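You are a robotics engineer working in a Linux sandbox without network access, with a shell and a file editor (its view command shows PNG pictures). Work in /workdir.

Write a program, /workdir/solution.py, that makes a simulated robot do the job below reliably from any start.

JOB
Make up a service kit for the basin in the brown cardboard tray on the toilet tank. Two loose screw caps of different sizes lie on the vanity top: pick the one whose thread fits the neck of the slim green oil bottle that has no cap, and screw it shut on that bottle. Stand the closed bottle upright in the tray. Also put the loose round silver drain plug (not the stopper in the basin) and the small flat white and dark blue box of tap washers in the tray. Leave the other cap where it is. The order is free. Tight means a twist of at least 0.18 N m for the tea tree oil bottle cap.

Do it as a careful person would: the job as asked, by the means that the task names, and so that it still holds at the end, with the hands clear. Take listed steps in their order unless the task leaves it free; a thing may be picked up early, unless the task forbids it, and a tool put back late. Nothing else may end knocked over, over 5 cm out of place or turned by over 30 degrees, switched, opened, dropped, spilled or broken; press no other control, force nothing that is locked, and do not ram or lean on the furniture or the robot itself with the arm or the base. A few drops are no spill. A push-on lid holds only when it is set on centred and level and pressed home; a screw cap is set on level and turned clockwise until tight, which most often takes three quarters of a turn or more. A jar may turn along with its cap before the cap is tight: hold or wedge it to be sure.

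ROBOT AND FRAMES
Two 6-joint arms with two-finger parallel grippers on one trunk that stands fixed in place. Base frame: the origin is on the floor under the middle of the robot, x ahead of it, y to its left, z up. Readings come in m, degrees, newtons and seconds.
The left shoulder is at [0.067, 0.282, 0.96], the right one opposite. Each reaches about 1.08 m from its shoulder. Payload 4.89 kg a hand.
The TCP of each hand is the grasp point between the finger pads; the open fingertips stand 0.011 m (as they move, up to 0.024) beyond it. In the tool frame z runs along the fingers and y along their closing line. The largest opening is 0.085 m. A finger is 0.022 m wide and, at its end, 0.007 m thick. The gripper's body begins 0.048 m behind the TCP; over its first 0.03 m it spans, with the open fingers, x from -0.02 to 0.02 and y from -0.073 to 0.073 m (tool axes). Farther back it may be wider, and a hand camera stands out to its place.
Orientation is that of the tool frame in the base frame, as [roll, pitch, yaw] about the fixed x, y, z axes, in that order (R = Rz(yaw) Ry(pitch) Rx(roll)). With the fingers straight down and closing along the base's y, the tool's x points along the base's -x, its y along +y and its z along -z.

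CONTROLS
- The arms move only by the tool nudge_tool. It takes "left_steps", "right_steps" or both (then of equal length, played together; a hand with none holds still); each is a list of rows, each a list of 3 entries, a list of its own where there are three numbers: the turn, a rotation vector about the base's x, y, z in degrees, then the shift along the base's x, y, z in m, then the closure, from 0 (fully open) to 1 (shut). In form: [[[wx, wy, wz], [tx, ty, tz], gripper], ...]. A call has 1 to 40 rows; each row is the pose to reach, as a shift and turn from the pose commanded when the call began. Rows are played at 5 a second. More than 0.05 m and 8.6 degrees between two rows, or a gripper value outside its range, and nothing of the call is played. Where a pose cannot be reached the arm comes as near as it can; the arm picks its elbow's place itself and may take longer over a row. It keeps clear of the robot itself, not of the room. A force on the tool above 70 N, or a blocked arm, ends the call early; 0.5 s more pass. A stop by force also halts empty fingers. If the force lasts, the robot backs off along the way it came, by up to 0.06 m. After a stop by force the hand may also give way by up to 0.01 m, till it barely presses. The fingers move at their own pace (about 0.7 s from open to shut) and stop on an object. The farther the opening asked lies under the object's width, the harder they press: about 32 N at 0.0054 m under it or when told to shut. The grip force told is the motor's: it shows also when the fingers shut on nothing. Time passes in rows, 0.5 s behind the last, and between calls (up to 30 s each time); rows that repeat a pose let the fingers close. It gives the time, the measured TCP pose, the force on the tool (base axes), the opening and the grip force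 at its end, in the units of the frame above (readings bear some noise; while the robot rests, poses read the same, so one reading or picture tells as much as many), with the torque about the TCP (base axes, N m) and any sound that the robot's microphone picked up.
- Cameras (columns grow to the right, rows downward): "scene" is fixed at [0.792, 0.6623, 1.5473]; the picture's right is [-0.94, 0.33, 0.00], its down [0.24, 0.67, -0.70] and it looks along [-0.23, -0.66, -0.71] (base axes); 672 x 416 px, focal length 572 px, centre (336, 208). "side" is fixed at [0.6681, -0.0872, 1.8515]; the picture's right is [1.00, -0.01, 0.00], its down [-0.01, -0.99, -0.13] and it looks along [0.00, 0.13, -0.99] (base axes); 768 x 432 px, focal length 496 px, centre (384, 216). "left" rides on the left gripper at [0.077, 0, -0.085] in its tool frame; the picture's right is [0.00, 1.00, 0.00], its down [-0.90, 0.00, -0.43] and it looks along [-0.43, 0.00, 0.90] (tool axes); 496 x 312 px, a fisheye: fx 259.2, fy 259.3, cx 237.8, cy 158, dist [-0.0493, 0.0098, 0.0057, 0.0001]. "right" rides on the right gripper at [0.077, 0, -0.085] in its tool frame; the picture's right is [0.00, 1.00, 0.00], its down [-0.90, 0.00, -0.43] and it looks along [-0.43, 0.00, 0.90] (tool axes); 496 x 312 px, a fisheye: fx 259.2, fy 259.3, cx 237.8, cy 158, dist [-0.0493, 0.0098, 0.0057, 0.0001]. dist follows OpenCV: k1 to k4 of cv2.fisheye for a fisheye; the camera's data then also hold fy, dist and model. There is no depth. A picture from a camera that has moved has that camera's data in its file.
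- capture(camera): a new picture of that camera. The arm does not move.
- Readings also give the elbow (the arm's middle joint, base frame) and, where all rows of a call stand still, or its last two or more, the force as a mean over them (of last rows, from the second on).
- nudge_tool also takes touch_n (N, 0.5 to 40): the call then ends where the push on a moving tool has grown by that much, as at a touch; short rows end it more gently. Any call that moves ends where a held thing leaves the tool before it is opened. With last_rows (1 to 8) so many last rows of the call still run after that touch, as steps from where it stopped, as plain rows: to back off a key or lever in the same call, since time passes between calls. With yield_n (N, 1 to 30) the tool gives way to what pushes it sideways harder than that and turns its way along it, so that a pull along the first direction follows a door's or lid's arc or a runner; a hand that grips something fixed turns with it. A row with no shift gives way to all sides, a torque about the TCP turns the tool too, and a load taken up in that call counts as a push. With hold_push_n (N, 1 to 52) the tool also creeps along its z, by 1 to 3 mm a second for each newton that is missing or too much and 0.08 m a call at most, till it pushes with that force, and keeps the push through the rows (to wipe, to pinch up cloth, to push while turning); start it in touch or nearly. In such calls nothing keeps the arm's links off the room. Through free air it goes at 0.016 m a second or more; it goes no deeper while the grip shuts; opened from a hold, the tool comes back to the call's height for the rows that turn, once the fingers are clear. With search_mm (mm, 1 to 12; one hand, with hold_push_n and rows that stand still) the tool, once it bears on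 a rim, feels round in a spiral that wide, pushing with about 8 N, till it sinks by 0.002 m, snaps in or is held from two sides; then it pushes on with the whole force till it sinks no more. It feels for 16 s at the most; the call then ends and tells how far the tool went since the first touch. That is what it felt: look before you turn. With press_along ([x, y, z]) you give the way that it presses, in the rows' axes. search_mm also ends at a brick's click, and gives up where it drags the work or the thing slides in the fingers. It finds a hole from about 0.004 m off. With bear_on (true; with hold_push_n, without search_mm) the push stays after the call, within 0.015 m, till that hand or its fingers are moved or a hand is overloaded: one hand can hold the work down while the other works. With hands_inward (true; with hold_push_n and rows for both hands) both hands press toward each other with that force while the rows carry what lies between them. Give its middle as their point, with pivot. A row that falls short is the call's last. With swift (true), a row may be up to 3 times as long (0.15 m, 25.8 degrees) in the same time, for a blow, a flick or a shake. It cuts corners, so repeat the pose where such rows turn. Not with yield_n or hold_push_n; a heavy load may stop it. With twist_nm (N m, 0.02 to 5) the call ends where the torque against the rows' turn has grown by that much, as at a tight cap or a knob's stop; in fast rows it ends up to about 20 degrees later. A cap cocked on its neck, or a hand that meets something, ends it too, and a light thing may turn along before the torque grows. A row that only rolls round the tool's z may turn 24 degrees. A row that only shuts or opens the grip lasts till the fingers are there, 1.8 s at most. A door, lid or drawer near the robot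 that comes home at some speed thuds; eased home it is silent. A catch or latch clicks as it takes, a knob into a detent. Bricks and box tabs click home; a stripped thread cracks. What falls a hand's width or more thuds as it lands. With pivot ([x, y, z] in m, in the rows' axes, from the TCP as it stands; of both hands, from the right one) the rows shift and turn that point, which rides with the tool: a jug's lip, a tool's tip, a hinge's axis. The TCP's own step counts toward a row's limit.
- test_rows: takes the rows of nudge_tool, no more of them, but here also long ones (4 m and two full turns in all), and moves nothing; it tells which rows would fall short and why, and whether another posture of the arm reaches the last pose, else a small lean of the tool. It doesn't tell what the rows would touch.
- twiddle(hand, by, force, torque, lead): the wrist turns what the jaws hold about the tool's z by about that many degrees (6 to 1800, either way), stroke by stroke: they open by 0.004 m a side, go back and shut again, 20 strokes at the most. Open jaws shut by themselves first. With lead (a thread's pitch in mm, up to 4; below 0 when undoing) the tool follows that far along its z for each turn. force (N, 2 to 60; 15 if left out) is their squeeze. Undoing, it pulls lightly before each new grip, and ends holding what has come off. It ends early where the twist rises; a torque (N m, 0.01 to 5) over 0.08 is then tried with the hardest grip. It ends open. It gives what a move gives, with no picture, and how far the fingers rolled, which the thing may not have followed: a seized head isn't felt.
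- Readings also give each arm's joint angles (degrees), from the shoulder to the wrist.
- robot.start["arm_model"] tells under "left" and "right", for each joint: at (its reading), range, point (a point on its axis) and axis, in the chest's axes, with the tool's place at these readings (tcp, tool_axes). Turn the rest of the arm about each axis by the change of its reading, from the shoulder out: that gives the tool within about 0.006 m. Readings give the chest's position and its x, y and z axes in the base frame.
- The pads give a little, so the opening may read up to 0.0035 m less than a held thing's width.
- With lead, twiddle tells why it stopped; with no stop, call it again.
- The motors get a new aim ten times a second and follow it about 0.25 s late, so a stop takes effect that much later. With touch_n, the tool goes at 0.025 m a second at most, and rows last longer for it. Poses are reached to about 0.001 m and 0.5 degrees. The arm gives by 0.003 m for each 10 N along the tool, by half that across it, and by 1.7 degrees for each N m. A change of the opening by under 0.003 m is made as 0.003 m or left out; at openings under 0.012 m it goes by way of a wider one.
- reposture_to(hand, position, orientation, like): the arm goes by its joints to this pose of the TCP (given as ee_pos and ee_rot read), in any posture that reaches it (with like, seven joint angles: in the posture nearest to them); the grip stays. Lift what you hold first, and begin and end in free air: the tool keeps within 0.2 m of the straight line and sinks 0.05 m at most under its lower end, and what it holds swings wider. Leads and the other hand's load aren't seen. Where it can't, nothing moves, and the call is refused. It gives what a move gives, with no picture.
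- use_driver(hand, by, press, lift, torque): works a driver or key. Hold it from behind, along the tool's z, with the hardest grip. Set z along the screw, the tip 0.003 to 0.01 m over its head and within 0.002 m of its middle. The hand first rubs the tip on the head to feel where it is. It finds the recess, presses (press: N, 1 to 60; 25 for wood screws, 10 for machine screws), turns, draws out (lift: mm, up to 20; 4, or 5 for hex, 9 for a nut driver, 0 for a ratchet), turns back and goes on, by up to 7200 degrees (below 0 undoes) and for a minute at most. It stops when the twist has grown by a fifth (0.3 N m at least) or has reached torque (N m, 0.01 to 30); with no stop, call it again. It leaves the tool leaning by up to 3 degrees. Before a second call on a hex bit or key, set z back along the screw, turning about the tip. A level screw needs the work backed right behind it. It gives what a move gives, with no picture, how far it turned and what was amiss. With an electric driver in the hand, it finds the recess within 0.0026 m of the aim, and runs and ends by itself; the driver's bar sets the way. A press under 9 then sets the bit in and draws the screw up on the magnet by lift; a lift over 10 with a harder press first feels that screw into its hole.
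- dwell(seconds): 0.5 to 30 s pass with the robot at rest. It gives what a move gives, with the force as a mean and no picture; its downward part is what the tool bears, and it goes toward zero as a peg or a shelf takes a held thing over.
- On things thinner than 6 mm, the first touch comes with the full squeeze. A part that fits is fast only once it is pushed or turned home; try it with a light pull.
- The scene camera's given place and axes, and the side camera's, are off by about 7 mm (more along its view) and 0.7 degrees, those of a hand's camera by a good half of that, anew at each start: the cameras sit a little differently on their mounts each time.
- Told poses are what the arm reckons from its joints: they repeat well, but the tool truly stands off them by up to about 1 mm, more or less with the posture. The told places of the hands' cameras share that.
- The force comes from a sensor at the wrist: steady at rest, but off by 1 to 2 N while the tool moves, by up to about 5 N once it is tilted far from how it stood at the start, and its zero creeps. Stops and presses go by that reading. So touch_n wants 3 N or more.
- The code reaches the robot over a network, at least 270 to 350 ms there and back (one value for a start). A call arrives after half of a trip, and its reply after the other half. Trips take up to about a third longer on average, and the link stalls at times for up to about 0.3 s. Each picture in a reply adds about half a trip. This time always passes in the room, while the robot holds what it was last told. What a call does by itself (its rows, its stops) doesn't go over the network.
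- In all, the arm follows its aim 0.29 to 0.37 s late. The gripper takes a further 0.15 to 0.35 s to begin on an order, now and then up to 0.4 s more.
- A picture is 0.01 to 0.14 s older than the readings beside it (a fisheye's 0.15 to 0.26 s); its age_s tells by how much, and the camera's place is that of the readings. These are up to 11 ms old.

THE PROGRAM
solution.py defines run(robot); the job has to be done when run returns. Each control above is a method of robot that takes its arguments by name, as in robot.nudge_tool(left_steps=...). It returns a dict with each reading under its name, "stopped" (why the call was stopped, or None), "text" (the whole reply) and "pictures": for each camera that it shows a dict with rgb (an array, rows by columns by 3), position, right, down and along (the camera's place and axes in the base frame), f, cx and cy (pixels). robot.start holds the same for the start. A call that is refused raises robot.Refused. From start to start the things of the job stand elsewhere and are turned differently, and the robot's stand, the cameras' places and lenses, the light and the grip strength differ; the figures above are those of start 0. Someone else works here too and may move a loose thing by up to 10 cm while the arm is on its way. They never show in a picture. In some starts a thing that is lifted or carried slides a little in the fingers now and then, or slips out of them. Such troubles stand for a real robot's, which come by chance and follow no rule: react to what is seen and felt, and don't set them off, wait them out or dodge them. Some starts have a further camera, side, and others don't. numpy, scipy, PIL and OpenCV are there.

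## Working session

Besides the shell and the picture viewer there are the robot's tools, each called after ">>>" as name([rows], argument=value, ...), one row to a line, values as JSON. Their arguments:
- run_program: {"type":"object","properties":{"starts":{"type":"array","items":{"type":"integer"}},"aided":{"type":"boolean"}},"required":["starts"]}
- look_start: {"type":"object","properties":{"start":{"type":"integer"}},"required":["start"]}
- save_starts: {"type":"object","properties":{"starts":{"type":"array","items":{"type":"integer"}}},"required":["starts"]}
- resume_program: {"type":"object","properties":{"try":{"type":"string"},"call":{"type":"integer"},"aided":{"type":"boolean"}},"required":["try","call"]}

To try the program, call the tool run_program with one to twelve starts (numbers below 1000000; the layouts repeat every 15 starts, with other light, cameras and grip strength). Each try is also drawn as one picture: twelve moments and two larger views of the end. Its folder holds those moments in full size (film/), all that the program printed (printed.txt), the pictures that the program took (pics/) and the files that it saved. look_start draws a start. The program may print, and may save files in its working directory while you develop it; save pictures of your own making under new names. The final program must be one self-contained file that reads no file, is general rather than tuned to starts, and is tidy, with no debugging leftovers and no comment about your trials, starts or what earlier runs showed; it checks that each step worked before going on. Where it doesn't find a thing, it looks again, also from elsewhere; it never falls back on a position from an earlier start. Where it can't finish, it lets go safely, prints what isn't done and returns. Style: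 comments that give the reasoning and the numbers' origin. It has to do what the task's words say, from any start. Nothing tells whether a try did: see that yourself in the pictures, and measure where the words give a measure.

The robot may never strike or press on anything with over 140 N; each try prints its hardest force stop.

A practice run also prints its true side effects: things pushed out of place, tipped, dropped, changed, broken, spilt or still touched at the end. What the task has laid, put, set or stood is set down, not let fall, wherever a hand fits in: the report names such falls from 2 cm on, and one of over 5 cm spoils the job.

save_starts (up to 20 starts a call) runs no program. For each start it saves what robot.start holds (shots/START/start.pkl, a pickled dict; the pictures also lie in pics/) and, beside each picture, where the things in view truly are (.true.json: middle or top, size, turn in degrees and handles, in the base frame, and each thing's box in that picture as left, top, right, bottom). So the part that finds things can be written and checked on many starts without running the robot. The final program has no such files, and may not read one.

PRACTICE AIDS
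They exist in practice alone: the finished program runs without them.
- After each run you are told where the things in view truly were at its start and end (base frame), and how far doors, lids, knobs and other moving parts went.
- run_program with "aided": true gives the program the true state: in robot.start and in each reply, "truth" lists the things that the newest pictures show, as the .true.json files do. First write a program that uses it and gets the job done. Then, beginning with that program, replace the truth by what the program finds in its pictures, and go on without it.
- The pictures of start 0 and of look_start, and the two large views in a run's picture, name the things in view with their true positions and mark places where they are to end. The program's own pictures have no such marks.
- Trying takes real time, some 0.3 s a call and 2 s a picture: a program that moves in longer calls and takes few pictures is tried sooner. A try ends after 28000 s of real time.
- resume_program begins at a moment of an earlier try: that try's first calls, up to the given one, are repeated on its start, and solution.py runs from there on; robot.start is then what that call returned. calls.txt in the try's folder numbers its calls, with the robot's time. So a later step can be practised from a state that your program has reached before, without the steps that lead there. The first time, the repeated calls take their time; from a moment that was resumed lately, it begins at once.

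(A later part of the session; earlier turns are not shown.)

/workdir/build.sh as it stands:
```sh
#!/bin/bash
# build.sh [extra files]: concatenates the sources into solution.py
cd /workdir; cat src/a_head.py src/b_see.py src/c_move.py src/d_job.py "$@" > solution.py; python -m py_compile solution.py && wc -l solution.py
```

>>> run_program(starts=[200,201,202,203,204,205,206,207,208,209,210,211])

```text
start 200: the program ran to its end; ended at 268 s after 157 calls; force stops 0; side effects: none; picture: runs/032_start200/film.png
truly, at the start (base frame, m): tea tree oil bottle middle [0.508, 0.18, 0.794], turned -90.0 degrees; plug middle [0.655, 0.236, 0.793], turned 111.0 degrees; bulb tray top [0.875, -0.2, 0.723], turned -90.0 degrees; tap washer box middle [0.765, 0.18, 0.792], turned -90.0 degrees; soap dispenser pump middle [0.919, 0.358, 0.925], slid to -0.0 (shut 0.0, open 0.014); body mist can cap middle [0.926, 0.255, 1.011], turned -110.0 degrees; body mist can button middle [0.926, 0.255, 1.011], slid to -0.0 (shut 0.0, open 0.003); nail remover bottle cap middle [0.856, 0.181, 0.906], turned -90.0 degrees; basin cold tap middle [0.882, 0.472, 0.847], turned to 0.0 degrees (shut 0.0, open 80.0); argan oil bottle cap middle [0.866, 0.092, 0.941], turned -90.0 degrees; body mist can cap middle [0.928, 0.212, 1.006], turned -110.0 degrees; body mist can button middle [0.928, 0.212, 1.009], slid to -0.0 (shut 0.0, open 0.003); face wash tube middle [0.863, 0.242, 0.869], turned -98.0 degrees; serum bottle cap middle [0.887, 0.178, 0.947], turned -90.0 degrees; aloe gel bottle cap middle [0.902, 0.081, 0.967], turned -90.0 degrees; mouthwash bottle cap middle [0.46, 0.24, 0.79], turned -90.0 degrees
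truly, at the end (base frame, m): tea tree oil bottle middle [0.859, -0.208, 0.796], turned -172.0 degrees; plug middle [0.876, -0.288, 0.737], turned 71.0 degrees; bulb tray top [0.875, -0.2, 0.723], turned -90.0 degrees; tap washer box middle [0.877, -0.122, 0.736], turned -90.0 degrees; mouthwash bottle cap middle [0.46, 0.24, 0.79], turned -90.0 degrees; tea tree oil bottle cap middle [0.859, -0.208, 0.864], turned -123.0 degrees; right tip-out tray middle [0.457, 0.339, 0.649], turned to -0.0 degrees (shut 0.0, open 42.0); basin cold tap middle [0.882, 0.472, 0.847], turned to 0.0 degrees (shut 0.0, open 80.0); basin stopper middle [0.675, 0.54, 0.66], slid to 0.0 (shut 0.0, open 0.01)
truly, parts that move: soap dispenser pump slides from 0 (shut) to 14 (open) mm: -0 at the start, -0 to -0 on the way, -0 at the end; body mist can button slides from 0 (shut) to 3 (open) mm: -0 at the start, -0 to -0 on the way, -0 at the end; basin cold tap turns from 0 (shut) to 80 (open) degrees: 0 at the start, 0 to 0 on the way, 0 at the end; flush lever turns from 0 (shut) to 35 (open) degrees: -0 at the start, -0 to -0 on the way, -0 at the end; right tip-out tray turns from 0 (shut) to 42 (open) degrees: -0 at the start, -0 to -0 on the way, -0 at the end; basin stopper slides from 0 (shut) to 10 (open) mm: 0 at the start, 0 to 0 on the way, 0 at the end; face wash tube flip lid turns from 0 (shut) to 150 (open) degrees: -0 at the start, -0 to -0 on the way, -0 at the end
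The plug is in the tray.
The closed bottle is in the tray.
The box is in the tray.

start 201: the program ran to its end; ended at 459 s after 257 calls; force stops 0; side effects: tea tree oil bottle/cap tipped; picture: runs/032_start201/film.png
truly, at the start (base frame, m): tea tree oil bottle middle [0.508, 0.18, 0.794], turned -90.0 degrees; plug middle [0.652, 0.215, 0.793], turned 174.0 degrees; bulb tray top [0.875, -0.2, 0.723], turned -90.0 degrees; tap washer box middle [0.747, 0.201, 0.792], turned -97.0 degrees; mouthwash bottle cap middle [0.46, 0.24, 0.79], turned -90.0 degrees; tea tree oil bottle cap middle [0.48, 0.15, 0.79], turned -90.0 degrees; argan oil bottle cap middle [0.866, 0.092, 0.941], turned -90.0 degrees; nail remover bottle cap middle [0.856, 0.181, 0.906], turned -90.0 degrees; face wash tube middle [0.863, 0.242, 0.869], turned -98.0 degrees; serum bottle cap middle [0.887, 0.178, 0.947], turned -90.0 degrees; body mist can cap middle [0.926, 0.255, 1.011], turned -110.0 degrees; body mist can button middle [0.926, 0.255, 1.011], slid to -0.0 (shut 0.0, open 0.003); aloe gel bottle cap middle [0.902, 0.081, 0.967], turned -90.0 degrees; soap dispenser pump middle [0.919, 0.358, 0.925], slid to -0.0 (shut 0.0, open 0.014); argan oil bottle middle [0.866, 0.092, 0.872], turned -90.0 degrees; body mist can cap middle [0.928, 0.212, 1.006], turned -110.0 degrees
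truly, at the end (base frame, m): tea tree oil bottle middle [0.586, 0.218, 0.852], turned 165.0 degrees; plug middle [0.877, -0.288, 0.737], turned 139.0 degrees; bulb tray top [0.875, -0.2, 0.723], turned -90.0 degrees; tap washer box middle [0.878, -0.121, 0.736], turned -91.0 degrees; mouthwash bottle cap middle [0.46, 0.24, 0.79], turned -90.0 degrees; eye wash bottle cap middle [0.605, 0.836, 0.961], turned -90.0 degrees; tea tree oil bottle cap middle [0.516, 0.108, 0.79], turned 89.0 degrees; eye wash bottle middle [0.605, 0.836, 0.875], turned -90.0 degrees; right tip-out tray middle [0.457, 0.339, 0.649], turned to -0.0 degrees (shut 0.0, open 42.0); lotion bottle middle [0.543, 0.854, 0.877], turned 125.0 degrees; basin cold tap middle [0.882, 0.472, 0.847], turned to 0.0 degrees (shut 0.0, open 80.0); basin stopper middle [0.675, 0.54, 0.66], slid to 0.0 (shut 0.0, open 0.01); cream tube middle [0.643, 0.837, 0.878], turned -80.0 degrees; hair oil bottle middle [0.588, 0.869, 0.881], turned -90.0 degrees
truly, parts that move: body mist can button slides from 0 (shut) to 3 (open) mm: -0 at the start, -0 to -0 on the way, -0 at the end; soap dispenser pump slides from 0 (shut) to 14 (open) mm: -0 at the start, -0 to -0 on the way, -0 at the end; right tip-out tray turns from 0 (shut) to 42 (open) degrees: -0 at the start, -0 to -0 on the way, -0 at the end; basin cold tap turns from 0 (shut) to 80 (open) degrees: 0 at the start, 0 to 0 on the way, 0 at the end; basin stopper slides from 0 (shut) to 10 (open) mm: 0 at the start, 0 to 0 on the way, 0 at the end; flush lever turns from 0 (shut) to 35 (open) degrees: -0 at the start, -0 to -0 on the way, -0 at the end; face wash tube flip lid turns from 0 (shut) to 150 (open) degrees: -0 at the start, -0 to -0 on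 the way, -0 at the end
Setback: the plug slipped out.
Setback: the plug is not where it should be.
Setback: the bottle slipped out.
Setback: the bottle slipped out.
Setback: the bottle slipped out.
Setback: the bottle slipped out.
Setback: the cap slipped out.
Setback: there is no room for the right hand.
Setback: there is no room for the right hand.
Not done: the cap is not tight on the bottle.
The plug is in the tray.
Not done: the closed bottle is not in the tray.
The box is in the tray.

start 202: the program ran to its end; ended at 264 s after 153 calls; force stops 0; side effects: none; picture: runs/032_start202/film.png
truly, at the start (base frame, m): tea tree oil bottle middle [0.508, 0.18, 0.794], turned -90.0 degrees; plug middle [0.577, 0.253, 0.793], turned -75.0 degrees; bulb tray top [0.875, -0.2, 0.723], turned -90.0 degrees; tap washer box middle [0.765, 0.18, 0.792], turned -90.0 degrees; mouthwash bottle cap middle [0.46, 0.24, 0.79], turned -90.0 degrees; tea tree oil bottle cap middle [0.48, 0.15, 0.79], turned -90.0 degrees; nail remover bottle cap middle [0.856, 0.181, 0.906], turned -90.0 degrees; right tip-out tray middle [0.457, 0.339, 0.649], turned to -0.0 degrees (shut 0.0, open 42.0); face wash tube middle [0.863, 0.242, 0.869], turned -98.0 degrees; serum bottle cap middle [0.887, 0.178, 0.947], turned -90.0 degrees; nail remover bottle middle [0.856, 0.181, 0.847], turned -90.0 degrees; body mist can cap middle [0.926, 0.255, 1.011], turned -110.0 degrees; soap dispenser pump middle [0.919, 0.358, 0.925], slid to -0.0 (shut 0.0, open 0.014); argan oil bottle cap middle [0.866, 0.092, 0.941], turned -90.0 degrees; body mist can cap middle [0.928, 0.212, 1.006], turned -110.0 degrees; serum bottle middle [0.887, 0.178, 0.87], turned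 -90.0 degrees
truly, at the end (base frame, m): tea tree oil bottle middle [0.858, -0.207, 0.796], turned 173.0 degrees; plug middle [0.876, -0.287, 0.737], turned -118.0 degrees; bulb tray top [0.875, -0.2, 0.723], turned -90.0 degrees; tap washer box middle [0.878, -0.121, 0.736], turned -90.0 degrees; mouthwash bottle cap middle [0.46, 0.24, 0.79], turned -90.0 degrees; tea tree oil bottle cap middle [0.858, -0.207, 0.864], turned -118.0 degrees; eye wash bottle cap middle [0.605, 0.836, 0.961], turned -90.0 degrees; lotion bottle cap middle [0.543, 0.854, 0.965], turned 125.0 degrees; toothbrush middle [0.465, 0.837, 0.874], turned -166.0 degrees; hair oil bottle cap middle [0.588, 0.869, 0.963], turned -90.0 degrees; eye wash bottle middle [0.605, 0.836, 0.875], turned -90.0 degrees; right tip-out tray middle [0.457, 0.339, 0.649], turned to -0.0 degrees (shut 0.0, open 42.0); lotion bottle middle [0.543, 0.854, 0.877], turned 125.0 degrees; basin cold tap middle [0.882, 0.472, 0.847], turned to 0.0 degrees (shut 0.0, open 80.0); basin stopper middle [0.675, 0.54, 0.66], slid to 0.0 (shut 0.0, open 0.01); deodorant stick cap middle [0.493, 0.892, 0.939], turned -40.0 degrees
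truly, parts that move: right tip-out tray turns from 0 (shut) to 42 (open) degrees: -0 at the start, -0 to -0 on the way, -0 at the end; soap dispenser pump slides from 0 (shut) to 14 (open) mm: -0 at the start, -0 to -0 on the way, -0 at the end; basin cold tap turns from 0 (shut) to 80 (open) degrees: 0 at the start, 0 to 0 on the way, 0 at the end; basin stopper slides from 0 (shut) to 10 (open) mm: 0 at the start, 0 to 0 on the way, 0 at the end; flush lever turns from 0 (shut) to 35 (open) degrees: -0 at the start, -0 to -0 on the way, -0 at the end; face wash tube flip lid turns from 0 (shut) to 150 (open) degrees: -0 at the start, -0 to -0 on the way, -0 at the end
The plug is in the tray.
The closed bottle is in the tray.
The box is in the tray.

start 203: the program ran to its end; ended at 274 s after 154 calls; force stops 0; side effects: none; picture: runs/032_start203/film.png
truly, at the start (base frame, m): tea tree oil bottle middle [0.458, 0.18, 0.794], turned -90.0 degrees; plug middle [0.509, 0.26, 0.793], turned -84.0 degrees; bulb tray top [0.825, -0.2, 0.723], turned -90.0 degrees; tap washer box middle [0.627, 0.156, 0.792], turned -108.0 degrees; mouthwash bottle cap middle [0.41, 0.24, 0.79], turned -90.0 degrees; tea tree oil bottle cap middle [0.43, 0.15, 0.79], turned -90.0 degrees; right tip-out tray middle [0.407, 0.339, 0.649], turned to -0.0 degrees (shut 0.0, open 42.0); nail remover bottle cap middle [0.806, 0.181, 0.906], turned -90.0 degrees; face wash tube middle [0.813, 0.242, 0.869], turned -98.0 degrees; nail remover bottle middle [0.806, 0.181, 0.847], turned -90.0 degrees; serum bottle cap middle [0.837, 0.178, 0.947], turned -90.0 degrees; soap dispenser pump middle [0.869, 0.358, 0.925], slid to -0.0 (shut 0.0, open 0.014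); body mist can button middle [0.876, 0.255, 1.011], slid to -0.0 (shut 0.0, open 0.003); body mist can cap middle [0.876, 0.255, 1.011], turned -110.0 degrees; basin cold tap middle [0.832, 0.472, 0.847], turned to 0.0 degrees (shut 0.0, open 80.0); serum bottle middle [0.837, 0.178, 0.87], turned -90.0 degrees
truly, at the end (base frame, m): tea tree oil bottle middle [0.805, -0.206, 0.796], turned 159.0 degrees; plug middle [0.826, -0.286, 0.737], turned -131.0 degrees; bulb tray top [0.825, -0.2, 0.723], turned -90.0 degrees; tap washer box middle [0.825, -0.119, 0.736], turned -90.0 degrees; tea tree oil bottle cap middle [0.805, -0.206, 0.864], turned -119.0 degrees; mouthwash bottle cap middle [0.41, 0.24, 0.79], turned -90.0 degrees; basin cold tap middle [0.832, 0.472, 0.847], turned to 0.0 degrees (shut 0.0, open 80.0); lotion bottle cap middle [0.493, 0.854, 0.965], turned 125.0 degrees; soap dispenser pump middle [0.869, 0.358, 0.925], slid to -0.0 (shut 0.0, open 0.014); hair oil bottle cap middle [0.538, 0.869, 0.963], turned -90.0 degrees; pop-up drain rod middle [0.858, 0.54, 0.864], slid to -0.0 (shut 0.0, open 0.03); basin hot tap middle [0.832, 0.608, 0.847], turned to 0.0 degrees (shut 0.0, open 80.0); eye wash bottle middle [0.555, 0.836, 0.875], turned -90.0 degrees; toothbrush middle [0.415, 0.837, 0.874], turned -166.0 degrees; basin stopper middle [0.625, 0.54, 0.66], slid to 0.0 (shut 0.0, open 0.01); cream tube middle [0.593, 0.837, 0.878], turned -80.0 degrees
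truly, parts that move: right tip-out tray turns from 0 (shut) to 42 (open) degrees: -0 at the start, -0 to -0 on the way, -0 at the end; soap dispenser pump slides from 0 (shut) to 14 (open) mm: -0 at the start, -0 to -0 on the way, -0 at the end; body mist can button slides from 0 (shut) to 3 (open) mm: -0 at the start, -0 to -0 on the way, -0 at the end; basin cold tap turns from 0 (shut) to 80 (open) degrees: 0 at the start, 0 to 0 on the way, 0 at the end; pop-up drain rod slides from 0 (shut) to 30 (open) mm: -0 at the start, -0 to -0 on the way, -0 at the end; basin hot tap turns from 0 (shut) to 80 (open) degrees: 0 at the start, 0 to 0 on the way, 0 at the end; basin stopper slides from 0 (shut) to 10 (open) mm: 0 at the start, 0 to 0 on the way, 0 at the end; flush lever turns from 0 (shut) to 35 (open) degrees: -0 at the start, -0 to -0 on the way, -0 at the end
The plug is in the tray.
The closed bottle is in the tray.
The box is in the tray.

start 204: the program ran to its end; ended at 282 s after 157 calls; force stops 0; side effects: none; picture: runs/032_start204/film.png
truly, at the start (base frame, m): tea tree oil bottle middle [0.508, 0.18, 0.794], turned -90.0 degrees; plug middle [0.659, 0.161, 0.793], turned 158.0 degrees; bulb tray top [0.875, -0.2, 0.723], turned -90.0 degrees; tap washer box middle [0.765, 0.18, 0.792], turned -90.0 degrees; mouthwash bottle cap middle [0.46, 0.24, 0.79], turned -90.0 degrees; tea tree oil bottle cap middle [0.48, 0.15, 0.79], turned -90.0 degrees; soap dispenser pump middle [0.919, 0.358, 0.925], slid to -0.0 (shut 0.0, open 0.014); nail remover bottle cap middle [0.856, 0.181, 0.906], turned -90.0 degrees; face wash tube middle [0.863, 0.242, 0.869], turned -98.0 degrees; basin cold tap middle [0.882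, 0.472, 0.847], turned to 0.0 degrees (shut 0.0, open 80.0); body mist can cap middle [0.926, 0.255, 1.011], turned -110.0 degrees; body mist can button middle [0.926, 0.255, 1.011], slid to -0.0 (shut 0.0, open 0.003); serum bottle cap middle [0.887, 0.178, 0.947], turned -90.0 degrees; body mist can cap middle [0.928, 0.212, 1.006], turned -110.0 degrees; body mist can button middle [0.928, 0.212, 1.009], slid to -0.0 (shut 0.0, open 0.003); nail remover bottle middle [0.856, 0.181, 0.847], turned -90.0 degrees
truly, at the end (base frame, m): tea tree oil bottle middle [0.859, -0.207, 0.796], turned 171.0 degrees; plug middle [0.88, -0.287, 0.737], turned 122.0 degrees; bulb tray top [0.875, -0.2, 0.723], turned -90.0 degrees; tap washer box middle [0.88, -0.121, 0.736], turned -90.0 degrees; mouthwash bottle cap middle [0.46, 0.24, 0.79], turned -90.0 degrees; tea tree oil bottle cap middle [0.859, -0.207, 0.864], turned -121.0 degrees; eye wash bottle cap middle [0.605, 0.836, 0.961], turned -90.0 degrees; lotion bottle cap middle [0.543, 0.854, 0.965], turned 125.0 degrees; toothbrush middle [0.465, 0.837, 0.874], turned -166.0 degrees; hair oil bottle cap middle [0.588, 0.869, 0.963], turned -90.0 degrees; right tip-out tray middle [0.457, 0.339, 0.649], turned to -0.0 degrees (shut 0.0, open 42.0); eye wash bottle middle [0.605, 0.836, 0.875], turned -90.0 degrees; lotion bottle middle [0.543, 0.854, 0.877], turned 125.0 degrees; basin cold tap middle [0.882, 0.472, 0.847], turned to 0.0 degrees (shut 0.0, open 80.0); basin stopper middle [0.675, 0.54, 0.66], slid to 0.0 (shut 0.0, open 0.01); deodorant stick cap middle [0.493, 0.892, 0.939], turned -40.0 degrees
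truly, parts that move: soap dispenser pump slides from 0 (shut) to 14 (open) mm: -0 at the start, -0 to -0 on the way, -0 at the end; basin cold tap turns from 0 (shut) to 80 (open) degrees: 0 at the start, 0 to 0 on the way, 0 at the end; body mist can button slides from 0 (shut) to 3 (open) mm: -0 at the start, -0 to -0 on the way, -0 at the end; right tip-out tray turns from 0 (shut) to 42 (open) degrees: -0 at the start, -0 to -0 on the way, -0 at the end; basin stopper slides from 0 (shut) to 10 (open) mm: 0 at the start, 0 to 0 on the way, 0 at the end; flush lever turns from 0 (shut) to 35 (open) degrees: -0 at the start, -0 to -0 on the way, -0 at the end; face wash tube flip lid turns from 0 (shut) to 150 (open) degrees: -0 at the start, -0 to -0 on the way, -0 at the end
The plug is in the tray.
The closed bottle is in the tray.
The box is in the tray.

start 205: the program ran to its end; ended at 474 s after 249 calls; force stops 0; side effects: none; picture: runs/032_start205/film.png
truly, at the start (base frame, m): tea tree oil bottle middle [0.508, 0.23, 0.794], turned -90.0 degrees; plug middle [0.661, 0.257, 0.793], turned -156.0 degrees; bulb tray top [0.875, -0.15, 0.723], turned -90.0 degrees; tap washer box middle [0.765, 0.23, 0.792], turned -90.0 degrees; mouthwash bottle cap middle [0.46, 0.29, 0.79], turned -90.0 degrees; tea tree oil bottle cap middle [0.48, 0.2, 0.79], turned -90.0 degrees; right tip-out tray middle [0.457, 0.389, 0.649], turned to -0.0 degrees (shut 0.0, open 42.0); nail remover bottle cap middle [0.856, 0.231, 0.906], turned -90.0 degrees; face wash tube middle [0.863, 0.292, 0.869], turned -98.0 degrees; serum bottle cap middle [0.887, 0.228, 0.947], turned -90.0 degrees; soap dispenser pump middle [0.919, 0.408,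 0.925], slid to -0.0 (shut 0.0, open 0.014); nail remover bottle middle [0.856, 0.231, 0.847], turned -90.0 degrees; argan oil bottle cap middle [0.866, 0.142, 0.941], turned -90.0 degrees; body mist can cap middle [0.926, 0.305, 1.011], turned -110.0 degrees; body mist can button middle [0.926, 0.305, 1.011], slid to -0.0 (shut 0.0, open 0.003); basin cold tap middle [0.882, 0.522, 0.847], turned to 0.0 degrees (shut 0.0, open 80.0)
truly, at the end (base frame, m): tea tree oil bottle middle [0.857, -0.156, 0.796], turned -179.0 degrees; plug middle [0.877, -0.238, 0.737], turned 168.0 degrees; bulb tray top [0.875, -0.15, 0.723], turned -90.0 degrees; tap washer box middle [0.877, -0.07, 0.736], turned -89.0 degrees; mouthwash bottle cap middle [0.46, 0.29, 0.79], turned -90.0 degrees; tea tree oil bottle cap middle [0.857, -0.156, 0.864], turned -120.0 degrees; right tip-out tray middle [0.457, 0.389, 0.649], turned to -0.0 degrees (shut 0.0, open 42.0); basin cold tap middle [0.882, 0.522, 0.847], turned to 0.0 degrees (shut 0.0, open 80.0); soap dispenser pump middle [0.919, 0.408, 0.925], slid to -0.0 (shut 0.0, open 0.014); basin stopper middle [0.675, 0.59, 0.66], slid to 0.0 (shut 0.0, open 0.01); face wash tube middle [0.863, 0.292, 0.869], turned -98.0 degrees
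truly, parts that move: right tip-out tray turns from 0 (shut) to 42 (open) degrees: -0 at the start, -0 to -0 on the way, -0 at the end; soap dispenser pump slides from 0 (shut) to 14 (open) mm: -0 at the start, -0 to -0 on the way, -0 at the end; body mist can button slides from 0 (shut) to 3 (open) mm: -0 at the start, -0 to -0 on the way, -0 at the end; basin cold tap turns from 0 (shut) to 80 (open) degrees: 0 at the start, 0 to 0 on the way, 0 at the end; basin stopper slides from 0 (shut) to 10 (open) mm: 0 at the start, 0 to 0 on the way, 0 at the end; flush lever turns from 0 (shut) to 35 (open) degrees: -0 at the start, -0 to -0 on the way, -0 at the end; face wash tube flip lid turns from 0 (shut) to 150 (open) degrees: -0 at the start, -0 to -0 on the way, -0 at the end
Setback: the cap has slid in the fingers.
Setback: the cap has slid in the fingers.
Setback: the cap has slid in the fingers.
The plug is in the tray.
The closed bottle is in the tray.
The box is in the tray.

start 206: the program ran to its end; ended at 264 s after 149 calls; force stops 0; side effects: none; picture: runs/032_start206/film.png
truly, at the start (base frame, m): tea tree oil bottle middle [0.508, 0.13, 0.794], turned -90.0 degrees; plug middle [0.633, 0.111, 0.793], turned 78.0 degrees; bulb tray top [0.875, -0.25, 0.723], turned -90.0 degrees; tap washer box middle [0.765, 0.13, 0.792], turned -90.0 degrees; mouthwash bottle cap middle [0.46, 0.19, 0.79], turned -90.0 degrees; tea tree oil bottle cap middle [0.48, 0.1, 0.79], turned -90.0 degrees; nail remover bottle cap middle [0.856, 0.131, 0.906], turned -90.0 degrees; serum bottle cap middle [0.887, 0.128, 0.947], turned -90.0 degrees; body mist can cap middle [0.926, 0.205, 1.011], turned -110.0 degrees; body mist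 can button middle [0.926, 0.205, 1.011], slid to -0.0 (shut 0.0, open 0.003); face wash tube middle [0.863, 0.192, 0.869], turned -98.0 degrees; body mist can cap middle [0.928, 0.162, 1.006], turned -110.0 degrees; body mist can button middle [0.928, 0.162, 1.009], slid to -0.0 (shut 0.0, open 0.003); argan oil bottle cap middle [0.866, 0.042, 0.941], turned -90.0 degrees; nail remover bottle middle [0.856, 0.131, 0.847], turned -90.0 degrees; soap dispenser pump middle [0.919, 0.308, 0.925], slid to -0.0 (shut 0.0, open 0.014)
truly, at the end (base frame, m): tea tree oil bottle middle [0.855, -0.255, 0.796], turned 167.0 degrees; plug middle [0.877, -0.335, 0.737], turned 44.0 degrees; bulb tray top [0.875, -0.25, 0.723], turned -90.0 degrees; tap washer box middle [0.876, -0.168, 0.736], turned -90.0 degrees; mouthwash bottle cap middle [0.46, 0.19, 0.79], turned -90.0 degrees; tea tree oil bottle cap middle [0.855, -0.255, 0.864], turned -123.0 degrees; basin stopper middle [0.675, 0.49, 0.66], slid to 0.0 (shut 0.0, open 0.01); basin cold tap middle [0.882, 0.422, 0.847], turned to 0.0 degrees (shut 0.0, open 80.0); argan oil bottle cap middle [0.866, 0.042, 0.941], turned -90.0 degrees; toiletry caddy middle [0.615, 0.834, 0.852], turned -93.0 degrees; basin hot tap middle [0.882, 0.558, 0.847], turned to 0.0 degrees (shut 0.0, open 80.0); right tip-out tray middle [0.457, 0.289, 0.649], turned to -0.0 degrees (shut 0.0, open 42.0); body spray middle [0.728, 0.816, 0.904], turned -94.0 degrees; pop-up drain rod middle [0.908, 0.49, 0.864], slid to -0.0 (shut 0.0, open 0.03)
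truly, parts that move: body mist can button slides from 0 (shut) to 3 (open) mm: -0 at the start, -0 to -0 on the way, -0 at the end; soap dispenser pump slides from 0 (shut) to 14 (open) mm: -0 at the start, -0 to -0 on the way, -0 at the end; flush lever turns from 0 (shut) to 35 (open) degrees: -0 at the start, -0 to -0 on the way, -0 at the end; right tip-out tray turns from 0 (shut) to 42 (open) degrees: -0 at the start, -0 to -0 on the way, -0 at the end; basin stopper slides from 0 (shut) to 10 (open) mm: 0 at the start, 0 to 0 on the way, 0 at the end; basin cold tap turns from 0 (shut) to 80 (open) degrees: 0 at the start, 0 to 0 on the way, 0 at the end; face wash tube flip lid turns from 0 (shut) to 150 (open) degrees: -0 at the start, -0 to -0 on the way, -0 at the end; basin hot tap turns from 0 (shut) to 80 (open) degrees: 0 at the start, 0 to 0 on the way, 0 at the end
The plug is in the tray.
The closed bottle is in the tray.
The box is in the tray.

start 207: the program ran to its end; ended at 304 s after 180 calls; force stops 0; side effects: none; picture: runs/032_start207/film.png
truly, at the start (base frame, m): tea tree oil bottle middle [0.458, 0.23, 0.794], turned -90.0 degrees; plug middle [0.605, 0.22, 0.793], turned -137.0 degrees; bulb tray top [0.825, -0.15, 0.723], turned -90.0 degrees; tap washer box middle [0.715, 0.23, 0.792], turned -90.0 degrees; mouthwash bottle cap middle [0.41, 0.29, 0.79], turned -90.0 degrees; soap dispenser pump middle [0.869, 0.408, 0.925], slid to -0.0 (shut 0.0, open 0.014); body mist can cap middle [0.876, 0.305, 1.011], turned -110.0 degrees; body mist can button middle [0.876, 0.305, 1.011], slid to -0.0 (shut 0.0, open 0.003); nail remover bottle cap middle [0.806, 0.231, 0.906], turned -90.0 degrees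; basin cold tap middle [0.832, 0.522, 0.847], turned to 0.0 degrees (shut 0.0, open 80.0); face wash tube middle [0.813, 0.292, 0.869], turned -98.0 degrees; serum bottle cap middle [0.837, 0.228, 0.947], turned -90.0 degrees; body mist can cap middle [0.878, 0.262, 1.006], turned -110.0 degrees; body mist can button middle [0.878, 0.262, 1.009], slid to -0.0 (shut 0.0, open 0.003); bulb tray middle [0.825, -0.15, 0.737], turned -90.0 degrees; tea tree oil bottle cap middle [0.43, 0.2, 0.79], turned -90.0 degrees
truly, at the end (base frame, m): tea tree oil bottle middle [0.806, -0.157, 0.796], turned 148.0 degrees; plug middle [0.827, -0.238, 0.737], turned -180.0 degrees; bulb tray top [0.825, -0.15, 0.723], turned -90.0 degrees; tap washer box middle [0.828, -0.072, 0.736], turned -90.0 degrees; mouthwash bottle cap middle [0.41, 0.29, 0.79], turned -90.0 degrees; tea tree oil bottle cap middle [0.806, -0.157, 0.864], turned -119.0 degrees; basin cold tap middle [0.832, 0.522, 0.847], turned to 0.0 degrees (shut 0.0, open 80.0); soap dispenser pump middle [0.869, 0.408, 0.925], slid to -0.0 (shut 0.0, open 0.014); face wash tube middle [0.813, 0.292, 0.869], turned -98.0 degrees; body mist can cap middle [0.876, 0.305, 1.011], turned -110.0 degrees; nail remover bottle cap middle [0.806, 0.231, 0.906], turned -90.0 degrees; body mist can button middle [0.876, 0.305, 1.011], slid to -0.0 (shut 0.0, open 0.003); right tip-out tray middle [0.407, 0.389, 0.649], turned to -0.0 degrees (shut 0.0, open 42.0); pop-up drain rod middle [0.858, 0.59, 0.864], slid to -0.0 (shut 0.0, open 0.03); serum bottle cap middle [0.837, 0.228, 0.947], turned -90.0 degrees; basin stopper middle [0.625, 0.59, 0.66], slid to 0.0 (shut 0.0, open 0.01)
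truly, parts that move: soap dispenser pump slides from 0 (shut) to 14 (open) mm: -0 at the start, -0 to -0 on the way, -0 at the end; body mist can button slides from 0 (shut) to 3 (open) mm: -0 at the start, -0 to -0 on the way, -0 at the end; basin cold tap turns from 0 (shut) to 80 (open) degrees: 0 at the start, 0 to 0 on the way, 0 at the end; flush lever turns from 0 (shut) to 35 (open) degrees: -0 at the start, -0 to -0 on the way, -0 at the end; face wash tube flip lid turns from 0 (shut) to 150 (open) degrees: -0 at the start, -0 to -0 on the way, -0 at the end; pop-up drain rod slides from 0 (shut) to 30 (open) mm: -0 at the start, -0 to -0 on the way, -0 at the end; basin stopper slides from 0 (shut) to 10 (open) mm: 0 at the start, 0 to 0 on the way, 0 at the end; right tip-out tray turns from 0 (shut) to 42 (open) degrees: -0 at the start, -0 to -0 on the way, -0 at the end
Setback: the bottle slipped out.
The plug is in the tray.
The closed bottle is in the tray.
The box is in the tray.

start 208: the program ran to its end; ended at 277 s after 154 calls; force stops 0; side effects: none; picture: runs/032_start208/film.png
truly, at the start (base frame, m): tea tree oil bottle middle [0.508, 0.18, 0.794], turned -90.0 degrees; plug middle [0.639, 0.16, 0.793], turned -63.0 degrees; bulb tray top [0.875, -0.2, 0.723], turned -90.0 degrees; tap washer box middle [0.748, 0.227, 0.792], turned -65.0 degrees; mouthwash bottle cap middle [0.46, 0.24, 0.79], turned -90.0 degrees; tea tree oil bottle cap middle [0.48, 0.15, 0.79], turned -90.0 degrees; nail remover bottle cap middle [0.856, 0.181, 0.906], turned -90.0 degrees; body mist can cap middle [0.926, 0.255, 1.011], turned -110.0 degrees; body mist can button middle [0.926, 0.255, 1.011], slid to -0.0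 (shut 0.0, open 0.003); serum bottle cap middle [0.887, 0.178, 0.947], turned -90.0 degrees; face wash tube middle [0.863, 0.242, 0.869], turned -98.0 degrees; soap dispenser pump middle [0.919, 0.358, 0.925], slid to -0.0 (shut 0.0, open 0.014); body mist can cap middle [0.928, 0.212, 1.006], turned -110.0 degrees; body mist can button middle [0.928, 0.212, 1.009], slid to -0.0 (shut 0.0, open 0.003); nail remover bottle middle [0.856, 0.181, 0.847], turned -90.0 degrees; argan oil bottle cap middle [0.866, 0.092, 0.941], turned -90.0 degrees
truly, at the end (base frame, m): tea tree oil bottle middle [0.857, -0.206, 0.796], turned 172.0 degrees; plug middle [0.878, -0.286, 0.737], turned -99.0 degrees; bulb tray top [0.875, -0.2, 0.723], turned -90.0 degrees; tap washer box middle [0.878, -0.12, 0.736], turned -90.0 degrees; mouthwash bottle cap middle [0.46, 0.24, 0.79], turned -90.0 degrees; tea tree oil bottle cap middle [0.857, -0.206, 0.864], turned -120.0 degrees; right tip-out tray middle [0.457, 0.339, 0.649], turned to -0.0 degrees (shut 0.0, open 42.0); basin cold tap middle [0.882, 0.472, 0.847], turned to 0.0 degrees (shut 0.0, open 80.0); basin stopper middle [0.675, 0.54, 0.66], slid to 0.0 (shut 0.0, open 0.01)
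truly, parts that move: body mist can button slides from 0 (shut) to 3 (open) mm: -0 at the start, -0 to -0 on the way, -0 at the end; soap dispenser pump slides from 0 (shut) to 14 (open) mm: -0 at the start, -0 to -0 on the way, -0 at the end; right tip-out tray turns from 0 (shut) to 42 (open) degrees: -0 at the start, -0 to -0 on the way, -0 at the end; basin cold tap turns from 0 (shut) to 80 (open) degrees: 0 at the start, 0 to 0 on the way, 0 at the end; basin stopper slides from 0 (shut) to 10 (open) mm: 0 at the start, 0 to 0 on the way, 0 at the end; flush lever turns from 0 (shut) to 35 (open) degrees: -0 at the start, -0 to -0 on the way, -0 at the end; face wash tube flip lid turns from 0 (shut) to 150 (open) degrees: -0 at the start, -0 to -0 on the way, -0 at the end
The plug is in the tray.
The closed bottle is in the tray.
The box is in the tray.

start 209: the program ran to its end; ended at 269 s after 157 calls; force stops 0; side effects: none; picture: runs/032_start209/film.png
truly, at the start (base frame, m): tea tree oil bottle middle [0.508, 0.18, 0.794], turned -90.0 degrees; plug middle [0.654, 0.199, 0.793], turned 22.0 degrees; bulb tray top [0.875, -0.2, 0.723], turned -90.0 degrees; tap washer box middle [0.765, 0.18, 0.792], turned -90.0 degrees; mouthwash bottle cap middle [0.46, 0.24, 0.79], turned -90.0 degrees; nail remover bottle cap middle [0.856, 0.181, 0.906], turned -90.0 degrees; face wash tube middle [0.863, 0.242, 0.869], turned -98.0 degrees; tea tree oil bottle cap middle [0.48, 0.15, 0.79], turned -90.0 degrees; serum bottle cap middle [0.887, 0.178, 0.947], turned -90.0 degrees; soap dispenser pump middle [0.919, 0.358, 0.925], slid to -0.0 (shut 0.0, open 0.014); nail remover bottle middle [0.856, 0.181, 0.847], turned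 -90.0 degrees; body mist can button middle [0.926, 0.255, 1.011], slid to -0.0 (shut 0.0, open 0.003); body mist can cap middle [0.926, 0.255, 1.011], turned -110.0 degrees; body mist can cap middle [0.928, 0.212, 1.006], turned -110.0 degrees; body mist can middle [0.926, 0.255, 0.893], turned -110.0 degrees; serum bottle middle [0.887, 0.178, 0.87], turned -90.0 degrees
truly, at the end (base frame, m): tea tree oil bottle middle [0.858, -0.209, 0.796], turned -169.0 degrees; plug middle [0.877, -0.289, 0.737], turned -6.0 degrees; bulb tray top [0.875, -0.2, 0.723], turned -90.0 degrees; tap washer box middle [0.877, -0.121, 0.736], turned -90.0 degrees; mouthwash bottle cap middle [0.46, 0.24, 0.79], turned -90.0 degrees; tea tree oil bottle cap middle [0.858, -0.209, 0.864], turned -123.0 degrees; right tip-out tray middle [0.457, 0.339, 0.649], turned to -0.0 degrees (shut 0.0, open 42.0); basin cold tap middle [0.882, 0.472, 0.847], turned to 0.0 degrees (shut 0.0, open 80.0); basin stopper middle [0.675, 0.54, 0.66], slid to 0.0 (shut 0.0, open 0.01)
truly, parts that move: soap dispenser pump slides from 0 (shut) to 14 (open) mm: -0 at the start, -0 to -0 on the way, -0 at the end; body mist can button slides from 0 (shut) to 3 (open) mm: -0 at the start, -0 to -0 on the way, -0 at the end; right tip-out tray turns from 0 (shut) to 42 (open) degrees: -0 at the start, -0 to -0 on the way, -0 at the end; basin cold tap turns from 0 (shut) to 80 (open) degrees: 0 at the start, 0 to 0 on the way, 0 at the end; basin stopper slides from 0 (shut) to 10 (open) mm: 0 at the start, 0 to 0 on the way, 0 at the end; flush lever turns from 0 (shut) to 35 (open) degrees: -0 at the start, -0 to -0 on the way, -0 at the end; face wash tube flip lid turns from 0 (shut) to 150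 (open) degrees: -0 at the start, -0 to -0 on the way, -0 at the end
The plug is in the tray.
The closed bottle is in the tray.
The box is in the tray.

start 210: the program ran to its end; ended at 301 s after 180 calls; force stops 0; side effects: none; picture: runs/032_start210/film.png
truly, at the start (base frame, m): tea tree oil bottle middle [0.508, 0.18, 0.794], turned -90.0 degrees; plug middle [0.647, 0.173, 0.793], turned 110.0 degrees; bulb tray top [0.875, -0.2, 0.723], turned -90.0 degrees; tap washer box middle [0.765, 0.18, 0.792], turned -90.0 degrees; mouthwash bottle cap middle [0.46, 0.24, 0.79], turned -90.0 degrees; tea tree oil bottle cap middle [0.48, 0.15, 0.79], turned -90.0 degrees; nail remover bottle cap middle [0.856, 0.181, 0.906], turned -90.0 degrees; serum bottle cap middle [0.887, 0.178, 0.947], turned -90.0 degrees; right tip-out tray middle [0.457, 0.339, 0.649], turned to -0.0 degrees (shut 0.0, open 42.0); argan oil bottle cap middle [0.866, 0.092, 0.941], turned -90.0 degrees; face wash tube middle [0.863, 0.242, 0.869], turned -98.0 degrees; nail remover bottle middle [0.856, 0.181, 0.847], turned -90.0 degrees; aloe gel bottle cap middle [0.902, 0.081, 0.967], turned -90.0 degrees; body mist can cap middle [0.926, 0.255, 1.011], turned -110.0 degrees; body mist can cap middle [0.928, 0.212, 1.006], turned -110.0 degrees; body mist can button middle [0.928, 0.212, 1.009], slid to -0.0 (shut 0.0, open 0.003)
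truly, at the end (base frame, m): tea tree oil bottle middle [0.855, -0.207, 0.796], turned 175.0 degrees; plug middle [0.876, -0.287, 0.737], turned 73.0 degrees; bulb tray top [0.875, -0.2, 0.723], turned -90.0 degrees; tap washer box middle [0.877, -0.121, 0.736], turned -90.0 degrees; mouthwash bottle cap middle [0.46, 0.24, 0.79], turned -90.0 degrees; tea tree oil bottle cap middle [0.855, -0.207, 0.864], turned -117.0 degrees; eye wash bottle cap middle [0.605, 0.836, 0.961], turned -90.0 degrees; lotion bottle cap middle [0.543, 0.854, 0.965], turned 125.0 degrees; toothbrush middle [0.465, 0.837, 0.874], turned -166.0 degrees; hair oil bottle cap middle [0.588, 0.869, 0.963], turned -90.0 degrees; eye wash bottle middle [0.605, 0.836, 0.875], turned -90.0 degrees; right tip-out tray middle [0.457, 0.339, 0.649], turned to -0.0 degrees (shut 0.0, open 42.0); lotion bottle middle [0.543, 0.854, 0.877], turned 125.0 degrees; basin cold tap middle [0.882, 0.472, 0.847], turned to 0.0 degrees (shut 0.0, open 80.0); basin stopper middle [0.675, 0.54, 0.66], slid to 0.0 (shut 0.0, open 0.01); deodorant stick cap middle [0.493, 0.892, 0.939], turned -40.0 degrees
truly, parts that move: right tip-out tray turns from 0 (shut) to 42 (open) degrees: -0 at the start, -0 to -0 on the way, -0 at the end; body mist can button slides from 0 (shut) to 3 (open) mm: -0 at the start, -0 to -0 on the way, -0 at the end; basin cold tap turns from 0 (shut) to 80 (open) degrees: 0 at the start, 0 to 0 on the way, 0 at the end; flush lever turns from 0 (shut) to 35 (open) degrees: -0 at the start, -0 to -0 on the way, -0 at the end; face wash tube flip lid turns from 0 (shut) to 150 (open) degrees: -0 at the start, -0 to -0 on the way, -0 at the end; basin stopper slides from 0 (shut)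 to 10 (open) mm: 0 at the start, 0 to 0 on the way, 0 at the end
Setback: the box slipped out.
The plug is in the tray.
The closed bottle is in the tray.
The box is in the tray.

start 211: the program ran to its end; ended at 273 s after 156 calls; force stops 0; side effects: none; picture: runs/032_start211/film.png
truly, at the start (base frame, m): tea tree oil bottle middle [0.508, 0.18, 0.794], turned -90.0 degrees; plug middle [0.66, 0.242, 0.793], turned 125.0 degrees; bulb tray top [0.875, -0.2, 0.723], turned -90.0 degrees; tap washer box middle [0.765, 0.18, 0.792], turned -90.0 degrees; nail remover bottle cap middle [0.856, 0.181, 0.906], turned -90.0 degrees; body mist can cap middle [0.926, 0.255, 1.011], turned -110.0 degrees; body mist can button middle [0.926, 0.255, 1.011], slid to -0.0 (shut 0.0, open 0.003); serum bottle cap middle [0.887, 0.178, 0.947], turned -90.0 degrees; body mist can cap middle [0.928, 0.212, 1.006], turned -110.0 degrees; face wash tube middle [0.863, 0.242, 0.869], turned -98.0 degrees; body mist can button middle [0.928, 0.212, 1.009], slid to -0.0 (shut 0.0, open 0.003); soap dispenser pump middle [0.919, 0.358, 0.925], slid to -0.0 (shut 0.0, open 0.014); nail remover bottle middle [0.856, 0.181, 0.847], turned -90.0 degrees; mouthwash bottle cap middle [0.46, 0.24, 0.79], turned -90.0 degrees; hair oil bottle cap middle [0.933, 0.16, 0.999], turned -105.0 degrees; argan oil bottle cap middle [0.866, 0.092, 0.941], turned -90.0 degrees
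truly, at the end (base frame, m): tea tree oil bottle middle [0.859, -0.208, 0.796], turned -172.0 degrees; plug middle [0.878, -0.29, 0.737], turned 87.0 degrees; bulb tray top [0.875, -0.2, 0.723], turned -90.0 degrees; tap washer box middle [0.881, -0.122, 0.736], turned -90.0 degrees; mouthwash bottle cap middle [0.46, 0.24, 0.79], turned -90.0 degrees; tea tree oil bottle cap middle [0.859, -0.208, 0.864], turned -120.0 degrees; right tip-out tray middle [0.457, 0.339, 0.649], turned to -0.0 degrees (shut 0.0, open 42.0); basin cold tap middle [0.882, 0.472, 0.847], turned to 0.0 degrees (shut 0.0, open 80.0); basin stopper middle [0.675, 0.54, 0.66], slid to 0.0 (shut 0.0, open 0.01)
truly, parts that move: body mist can button slides from 0 (shut) to 3 (open) mm: -0 at the start, -0 to -0 on the way, -0 at the end; soap dispenser pump slides from 0 (shut) to 14 (open) mm: -0 at the start, -0 to -0 on the way, -0 at the end; right tip-out tray turns from 0 (shut) to 42 (open) degrees: -0 at the start, -0 to -0 on the way, -0 at the end; basin cold tap turns from 0 (shut) to 80 (open) degrees: 0 at the start, 0 to 0 on the way, 0 at the end; basin stopper slides from 0 (shut) to 10 (open) mm: 0 at the start, 0 to 0 on the way, 0 at the end; flush lever turns from 0 (shut) to 35 (open) degrees: -0 at the start, -0 to -0 on the way, -0 at the end; face wash tube flip lid turns from 0 (shut) to 150 (open) degrees: -0 at the start, -0 to -0 on the way, -0 at the end
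The plug is in the tray.
The closed bottle is in the tray.
The box is in the tray.
```

View /workdir/runs/032_start201/film.png

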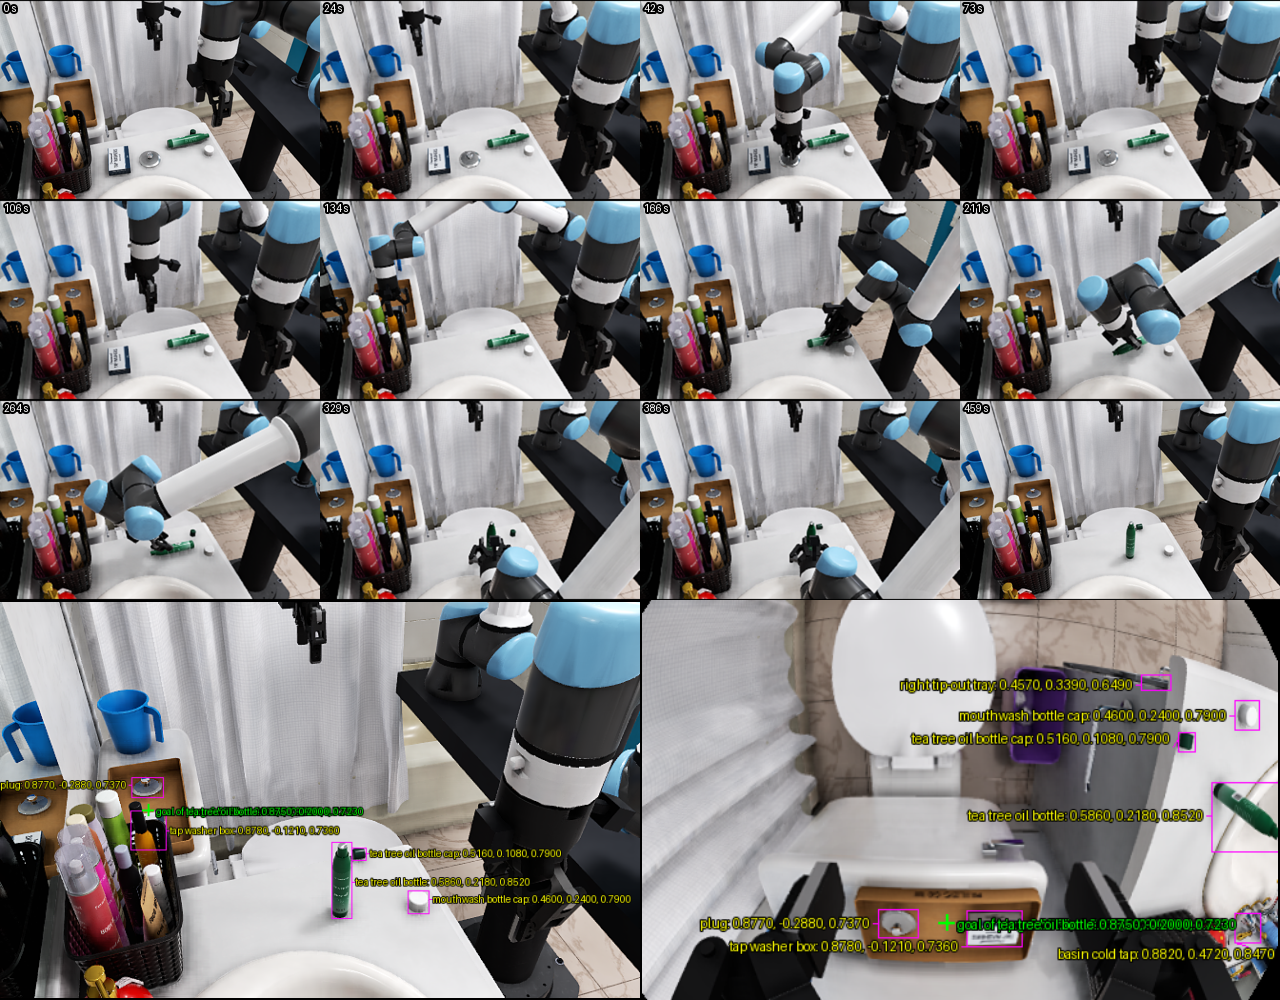

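```bash
cd /workdir && ls runs/032_start201 runs/032_start201/pics | head -80; sed -n 60,257p runs/032_start201/calls.txt | cut -c1-150 | head -210
```

```text
runs/032_start201:
calls.txt
film
film.png
pics
printed.txt
solution.py

runs/032_start201/pics:
000_left.json
000_left.png
000_right.json
000_right.png
000_scene.json
000_scene.png
000_side.json
000_side.png
003_right.json
003_right.png
007_right.json
007_right.png
010_right.json
010_right.png
014_right.json
014_right.png
017_left.json
017_left.png
023_right.json
023_right.png
029_right.json
029_right.png
032_right.json
032_right.png
043_right.json
043_right.png
048_right.json
048_right.png
054_right.json
054_right.png
059_right.json
059_right.png
063_right.json
063_right.png
069_right.json
069_right.png
075_right.json
075_right.png
079_right.json
079_right.png
084_right.json
084_right.png
087_right.json
087_right.png
094_right.json
094_right.png
101_right.json
101_right.png
108_left.json
108_left.png
113_left.json
113_left.png
116_left.json
116_left.png
126_right.json
126_right.png
135_left.json
135_left.png
138_left.json
138_left.png
149_right.json
149_right.png
156_left.json
156_left.png
160_left.json
160_left.png
170_right.json
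170_right.png
177_left.json
177_left.png
180_left.json
60 99.3 s nudge_tool
61 99.6 s capture
62 100.4 s test_rows
63 105.8 s nudge_tool
64 106.1 s capture
65 108.5 s nudge_tool
66 109.0 s test_rows
67 113.3 s nudge_tool
68 113.6 s capture
69 115.0 s nudge_tool
70 117.5 s nudge_tool
71 117.8 s capture
72 120.4 s nudge_tool
73 122.1 s nudge_tool
74 122.5 s test_rows
75 127.0 s nudge_tool
76 127.3 s capture
77 129.8 s nudge_tool
78 131.3 s nudge_tool
79 132.9 s nudge_tool
80 134.4 s nudge_tool
81 136.2 s nudge_tool
82 136.5 s capture
83 137.2 s test_rows
84 141.7 s nudge_tool
85 143.5 s nudge_tool
86 143.8 s test_rows
87 147.9 s nudge_tool
88 148.2 s capture
89 149.2 s test_rows
90 156.1 s nudge_tool
91 158.4 s nudge_tool
92 158.8 s capture
93 160.3 s nudge_tool
94 162.8 s nudge_tool
95 163.2 s capture
96 165.7 s nudge_tool
97 167.2 s nudge_tool
98 167.5 s test_rows
99 174.4 s nudge_tool
100 175.5 s nudge_tool
101 175.9 s test_rows
102 179.8 s nudge_tool
103 180.1 s capture
104 181.0 s test_rows
105 185.1 s nudge_tool
106 186.8 s nudge_tool
107 187.2 s test_rows
108 194.1 s nudge_tool
109 195.2 s nudge_tool
110 195.6 s capture
111 197.1 s nudge_tool
112 199.6 s nudge_tool
113 199.9 s capture
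114 201.8 s nudge_tool
115 203.6 s nudge_tool
116 203.9 s test_rows
117 210.9 s nudge_tool
118 213.3 s nudge_tool
119 213.6 s test_rows
120 217.2 s nudge_tool
121 217.8 s test_rows
122 221.6 s nudge_tool
123 222.0 s capture
124 222.9 s test_rows
125 226.9 s nudge_tool
126 228.6 s nudge_tool
127 229.0 s test_rows
128 232.6 s nudge_tool
129 233.0 s capture
130 234.4 s nudge_tool
131 237.1 s nudge_tool
132 237.4 s capture
133 239.7 s nudge_tool
134 241.4 s nudge_tool
135 241.7 s test_rows
136 244.4 s nudge_tool
137 244.7 s test_rows
138 248.2 s nudge_tool
139 248.6 s test_rows
140 252.5 s nudge_tool
141 252.9 s capture
142 253.7 s test_rows
143 257.6 s nudge_tool
144 259.4 s nudge_tool
145 259.7 s test_rows
146 263.6 s nudge_tool
147 264.0 s capture
148 265.5 s nudge_tool
149 268.0 s nudge_tool
150 268.4 s capture
151 270.8 s nudge_tool
152 272.6 s nudge_tool
153 272.9 s test_rows
154 275.6 s nudge_tool
155 275.9 s test_rows
156 279.4 s nudge_tool
157 279.8 s test_rows
158 283.8 s nudge_tool
159 284.2 s capture
160 285.1 s test_rows
161 289.1 s nudge_tool
162 291.0 s nudge_tool
163 291.4 s test_rows
164 295.2 s nudge_tool
165 295.7 s capture
166 297.1 s nudge_tool
167 299.6 s nudge_tool
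168 300.0 s capture
169 302.4 s nudge_tool
170 304.1 s nudge_tool
171 304.5 s test_rows
172 308.2 s nudge_tool
173 308.6 s capture
174 309.9 s nudge_tool
175 311.7 s nudge_tool
176 313.2 s nudge_tool
177 315.0 s nudge_tool
178 316.7 s nudge_tool
179 317.1 s capture
180 318.5 s test_rows
181 324.6 s nudge_tool
182 324.9 s capture
183 326.3 s nudge_tool
184 328.8 s nudge_tool
185 329.1 s capture
186 331.1 s nudge_tool
187 332.8 s nudge_tool
188 333.1 s test_rows
189 337.5 s nudge_tool
190 337.9 s capture
191 339.2 s nudge_tool
192 341.7 s nudge_tool
193 342.0 s capture
194 343.9 s nudge_tool
195 345.6 s nudge_tool
196 346.1 s test_rows
197 347.5 s nudge_tool
198 347.8 s test_rows
199 352.1 s nudge_tool
200 353.6 s nudge_tool
201 355.0 s nudge_tool
202 356.7 s nudge_tool
203 357.1 s test_rows
204 362.6 s nudge_tool
205 363.0 s test_rows
206 366.9 s nudge_tool
207 367.2 s capture
208 368.1 s test_rows
209 372.0 s nudge_tool
210 372.5 s test_rows
211 378.0 s nudge_tool
212 378.3 s capture
213 379.8 s nudge_tool
214 382.3 s nudge_tool
215 382.7 s capture
216 384.5 s nudge_tool
217 386.2 s nudge_tool
218 386.6 s test_rows
219 390.6 s nudge_tool
220 390.9 s capture
221 391.5 s test_rows
222 395.4 s nudge_tool
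223 397.0 s nudge_tool
224 398.5 s nudge_tool
225 400.2 s nudge_tool
226 400.6 s test_rows
227 406.0 s nudge_tool
228 406.4 s test_rows
229 410.3 s nudge_tool
230 410.7 s capture
231 411.4 s test_rows
232 415.2 s nudge_tool
233 415.8 s test_rows
234 421.2 s nudge_tool
235 421.6 s capture
236 423.2 s nudge_tool
237 425.7 s nudge_tool
238 426.1 s capture
239 427.9 s nudge_tool
240 428.4 s test_rows
241 432.3 s nudge_tool
242 432.6 s capture
243 433.2 s test_rows
244 437.2 s nudge_tool
245 438.8 s nudge_tool
246 440.3 s nudge_tool
247 442.0 s nudge_tool
248 442.3 s test_rows
249 447.8 s nudge_tool
250 448.2 s test_rows
251 451.3 s nudge_tool
252 451.6 s capture
253 452.8 s test_rows
254 453.8 s nudge_tool
255 454.2 s capture
256 455.3 s test_rows
257 458.4 s nudge_tool
```

```bash
cd /workdir && cp solution.py good_032.py && ./build.sh dev/tail.py
```

```text
1590 solution.py
```

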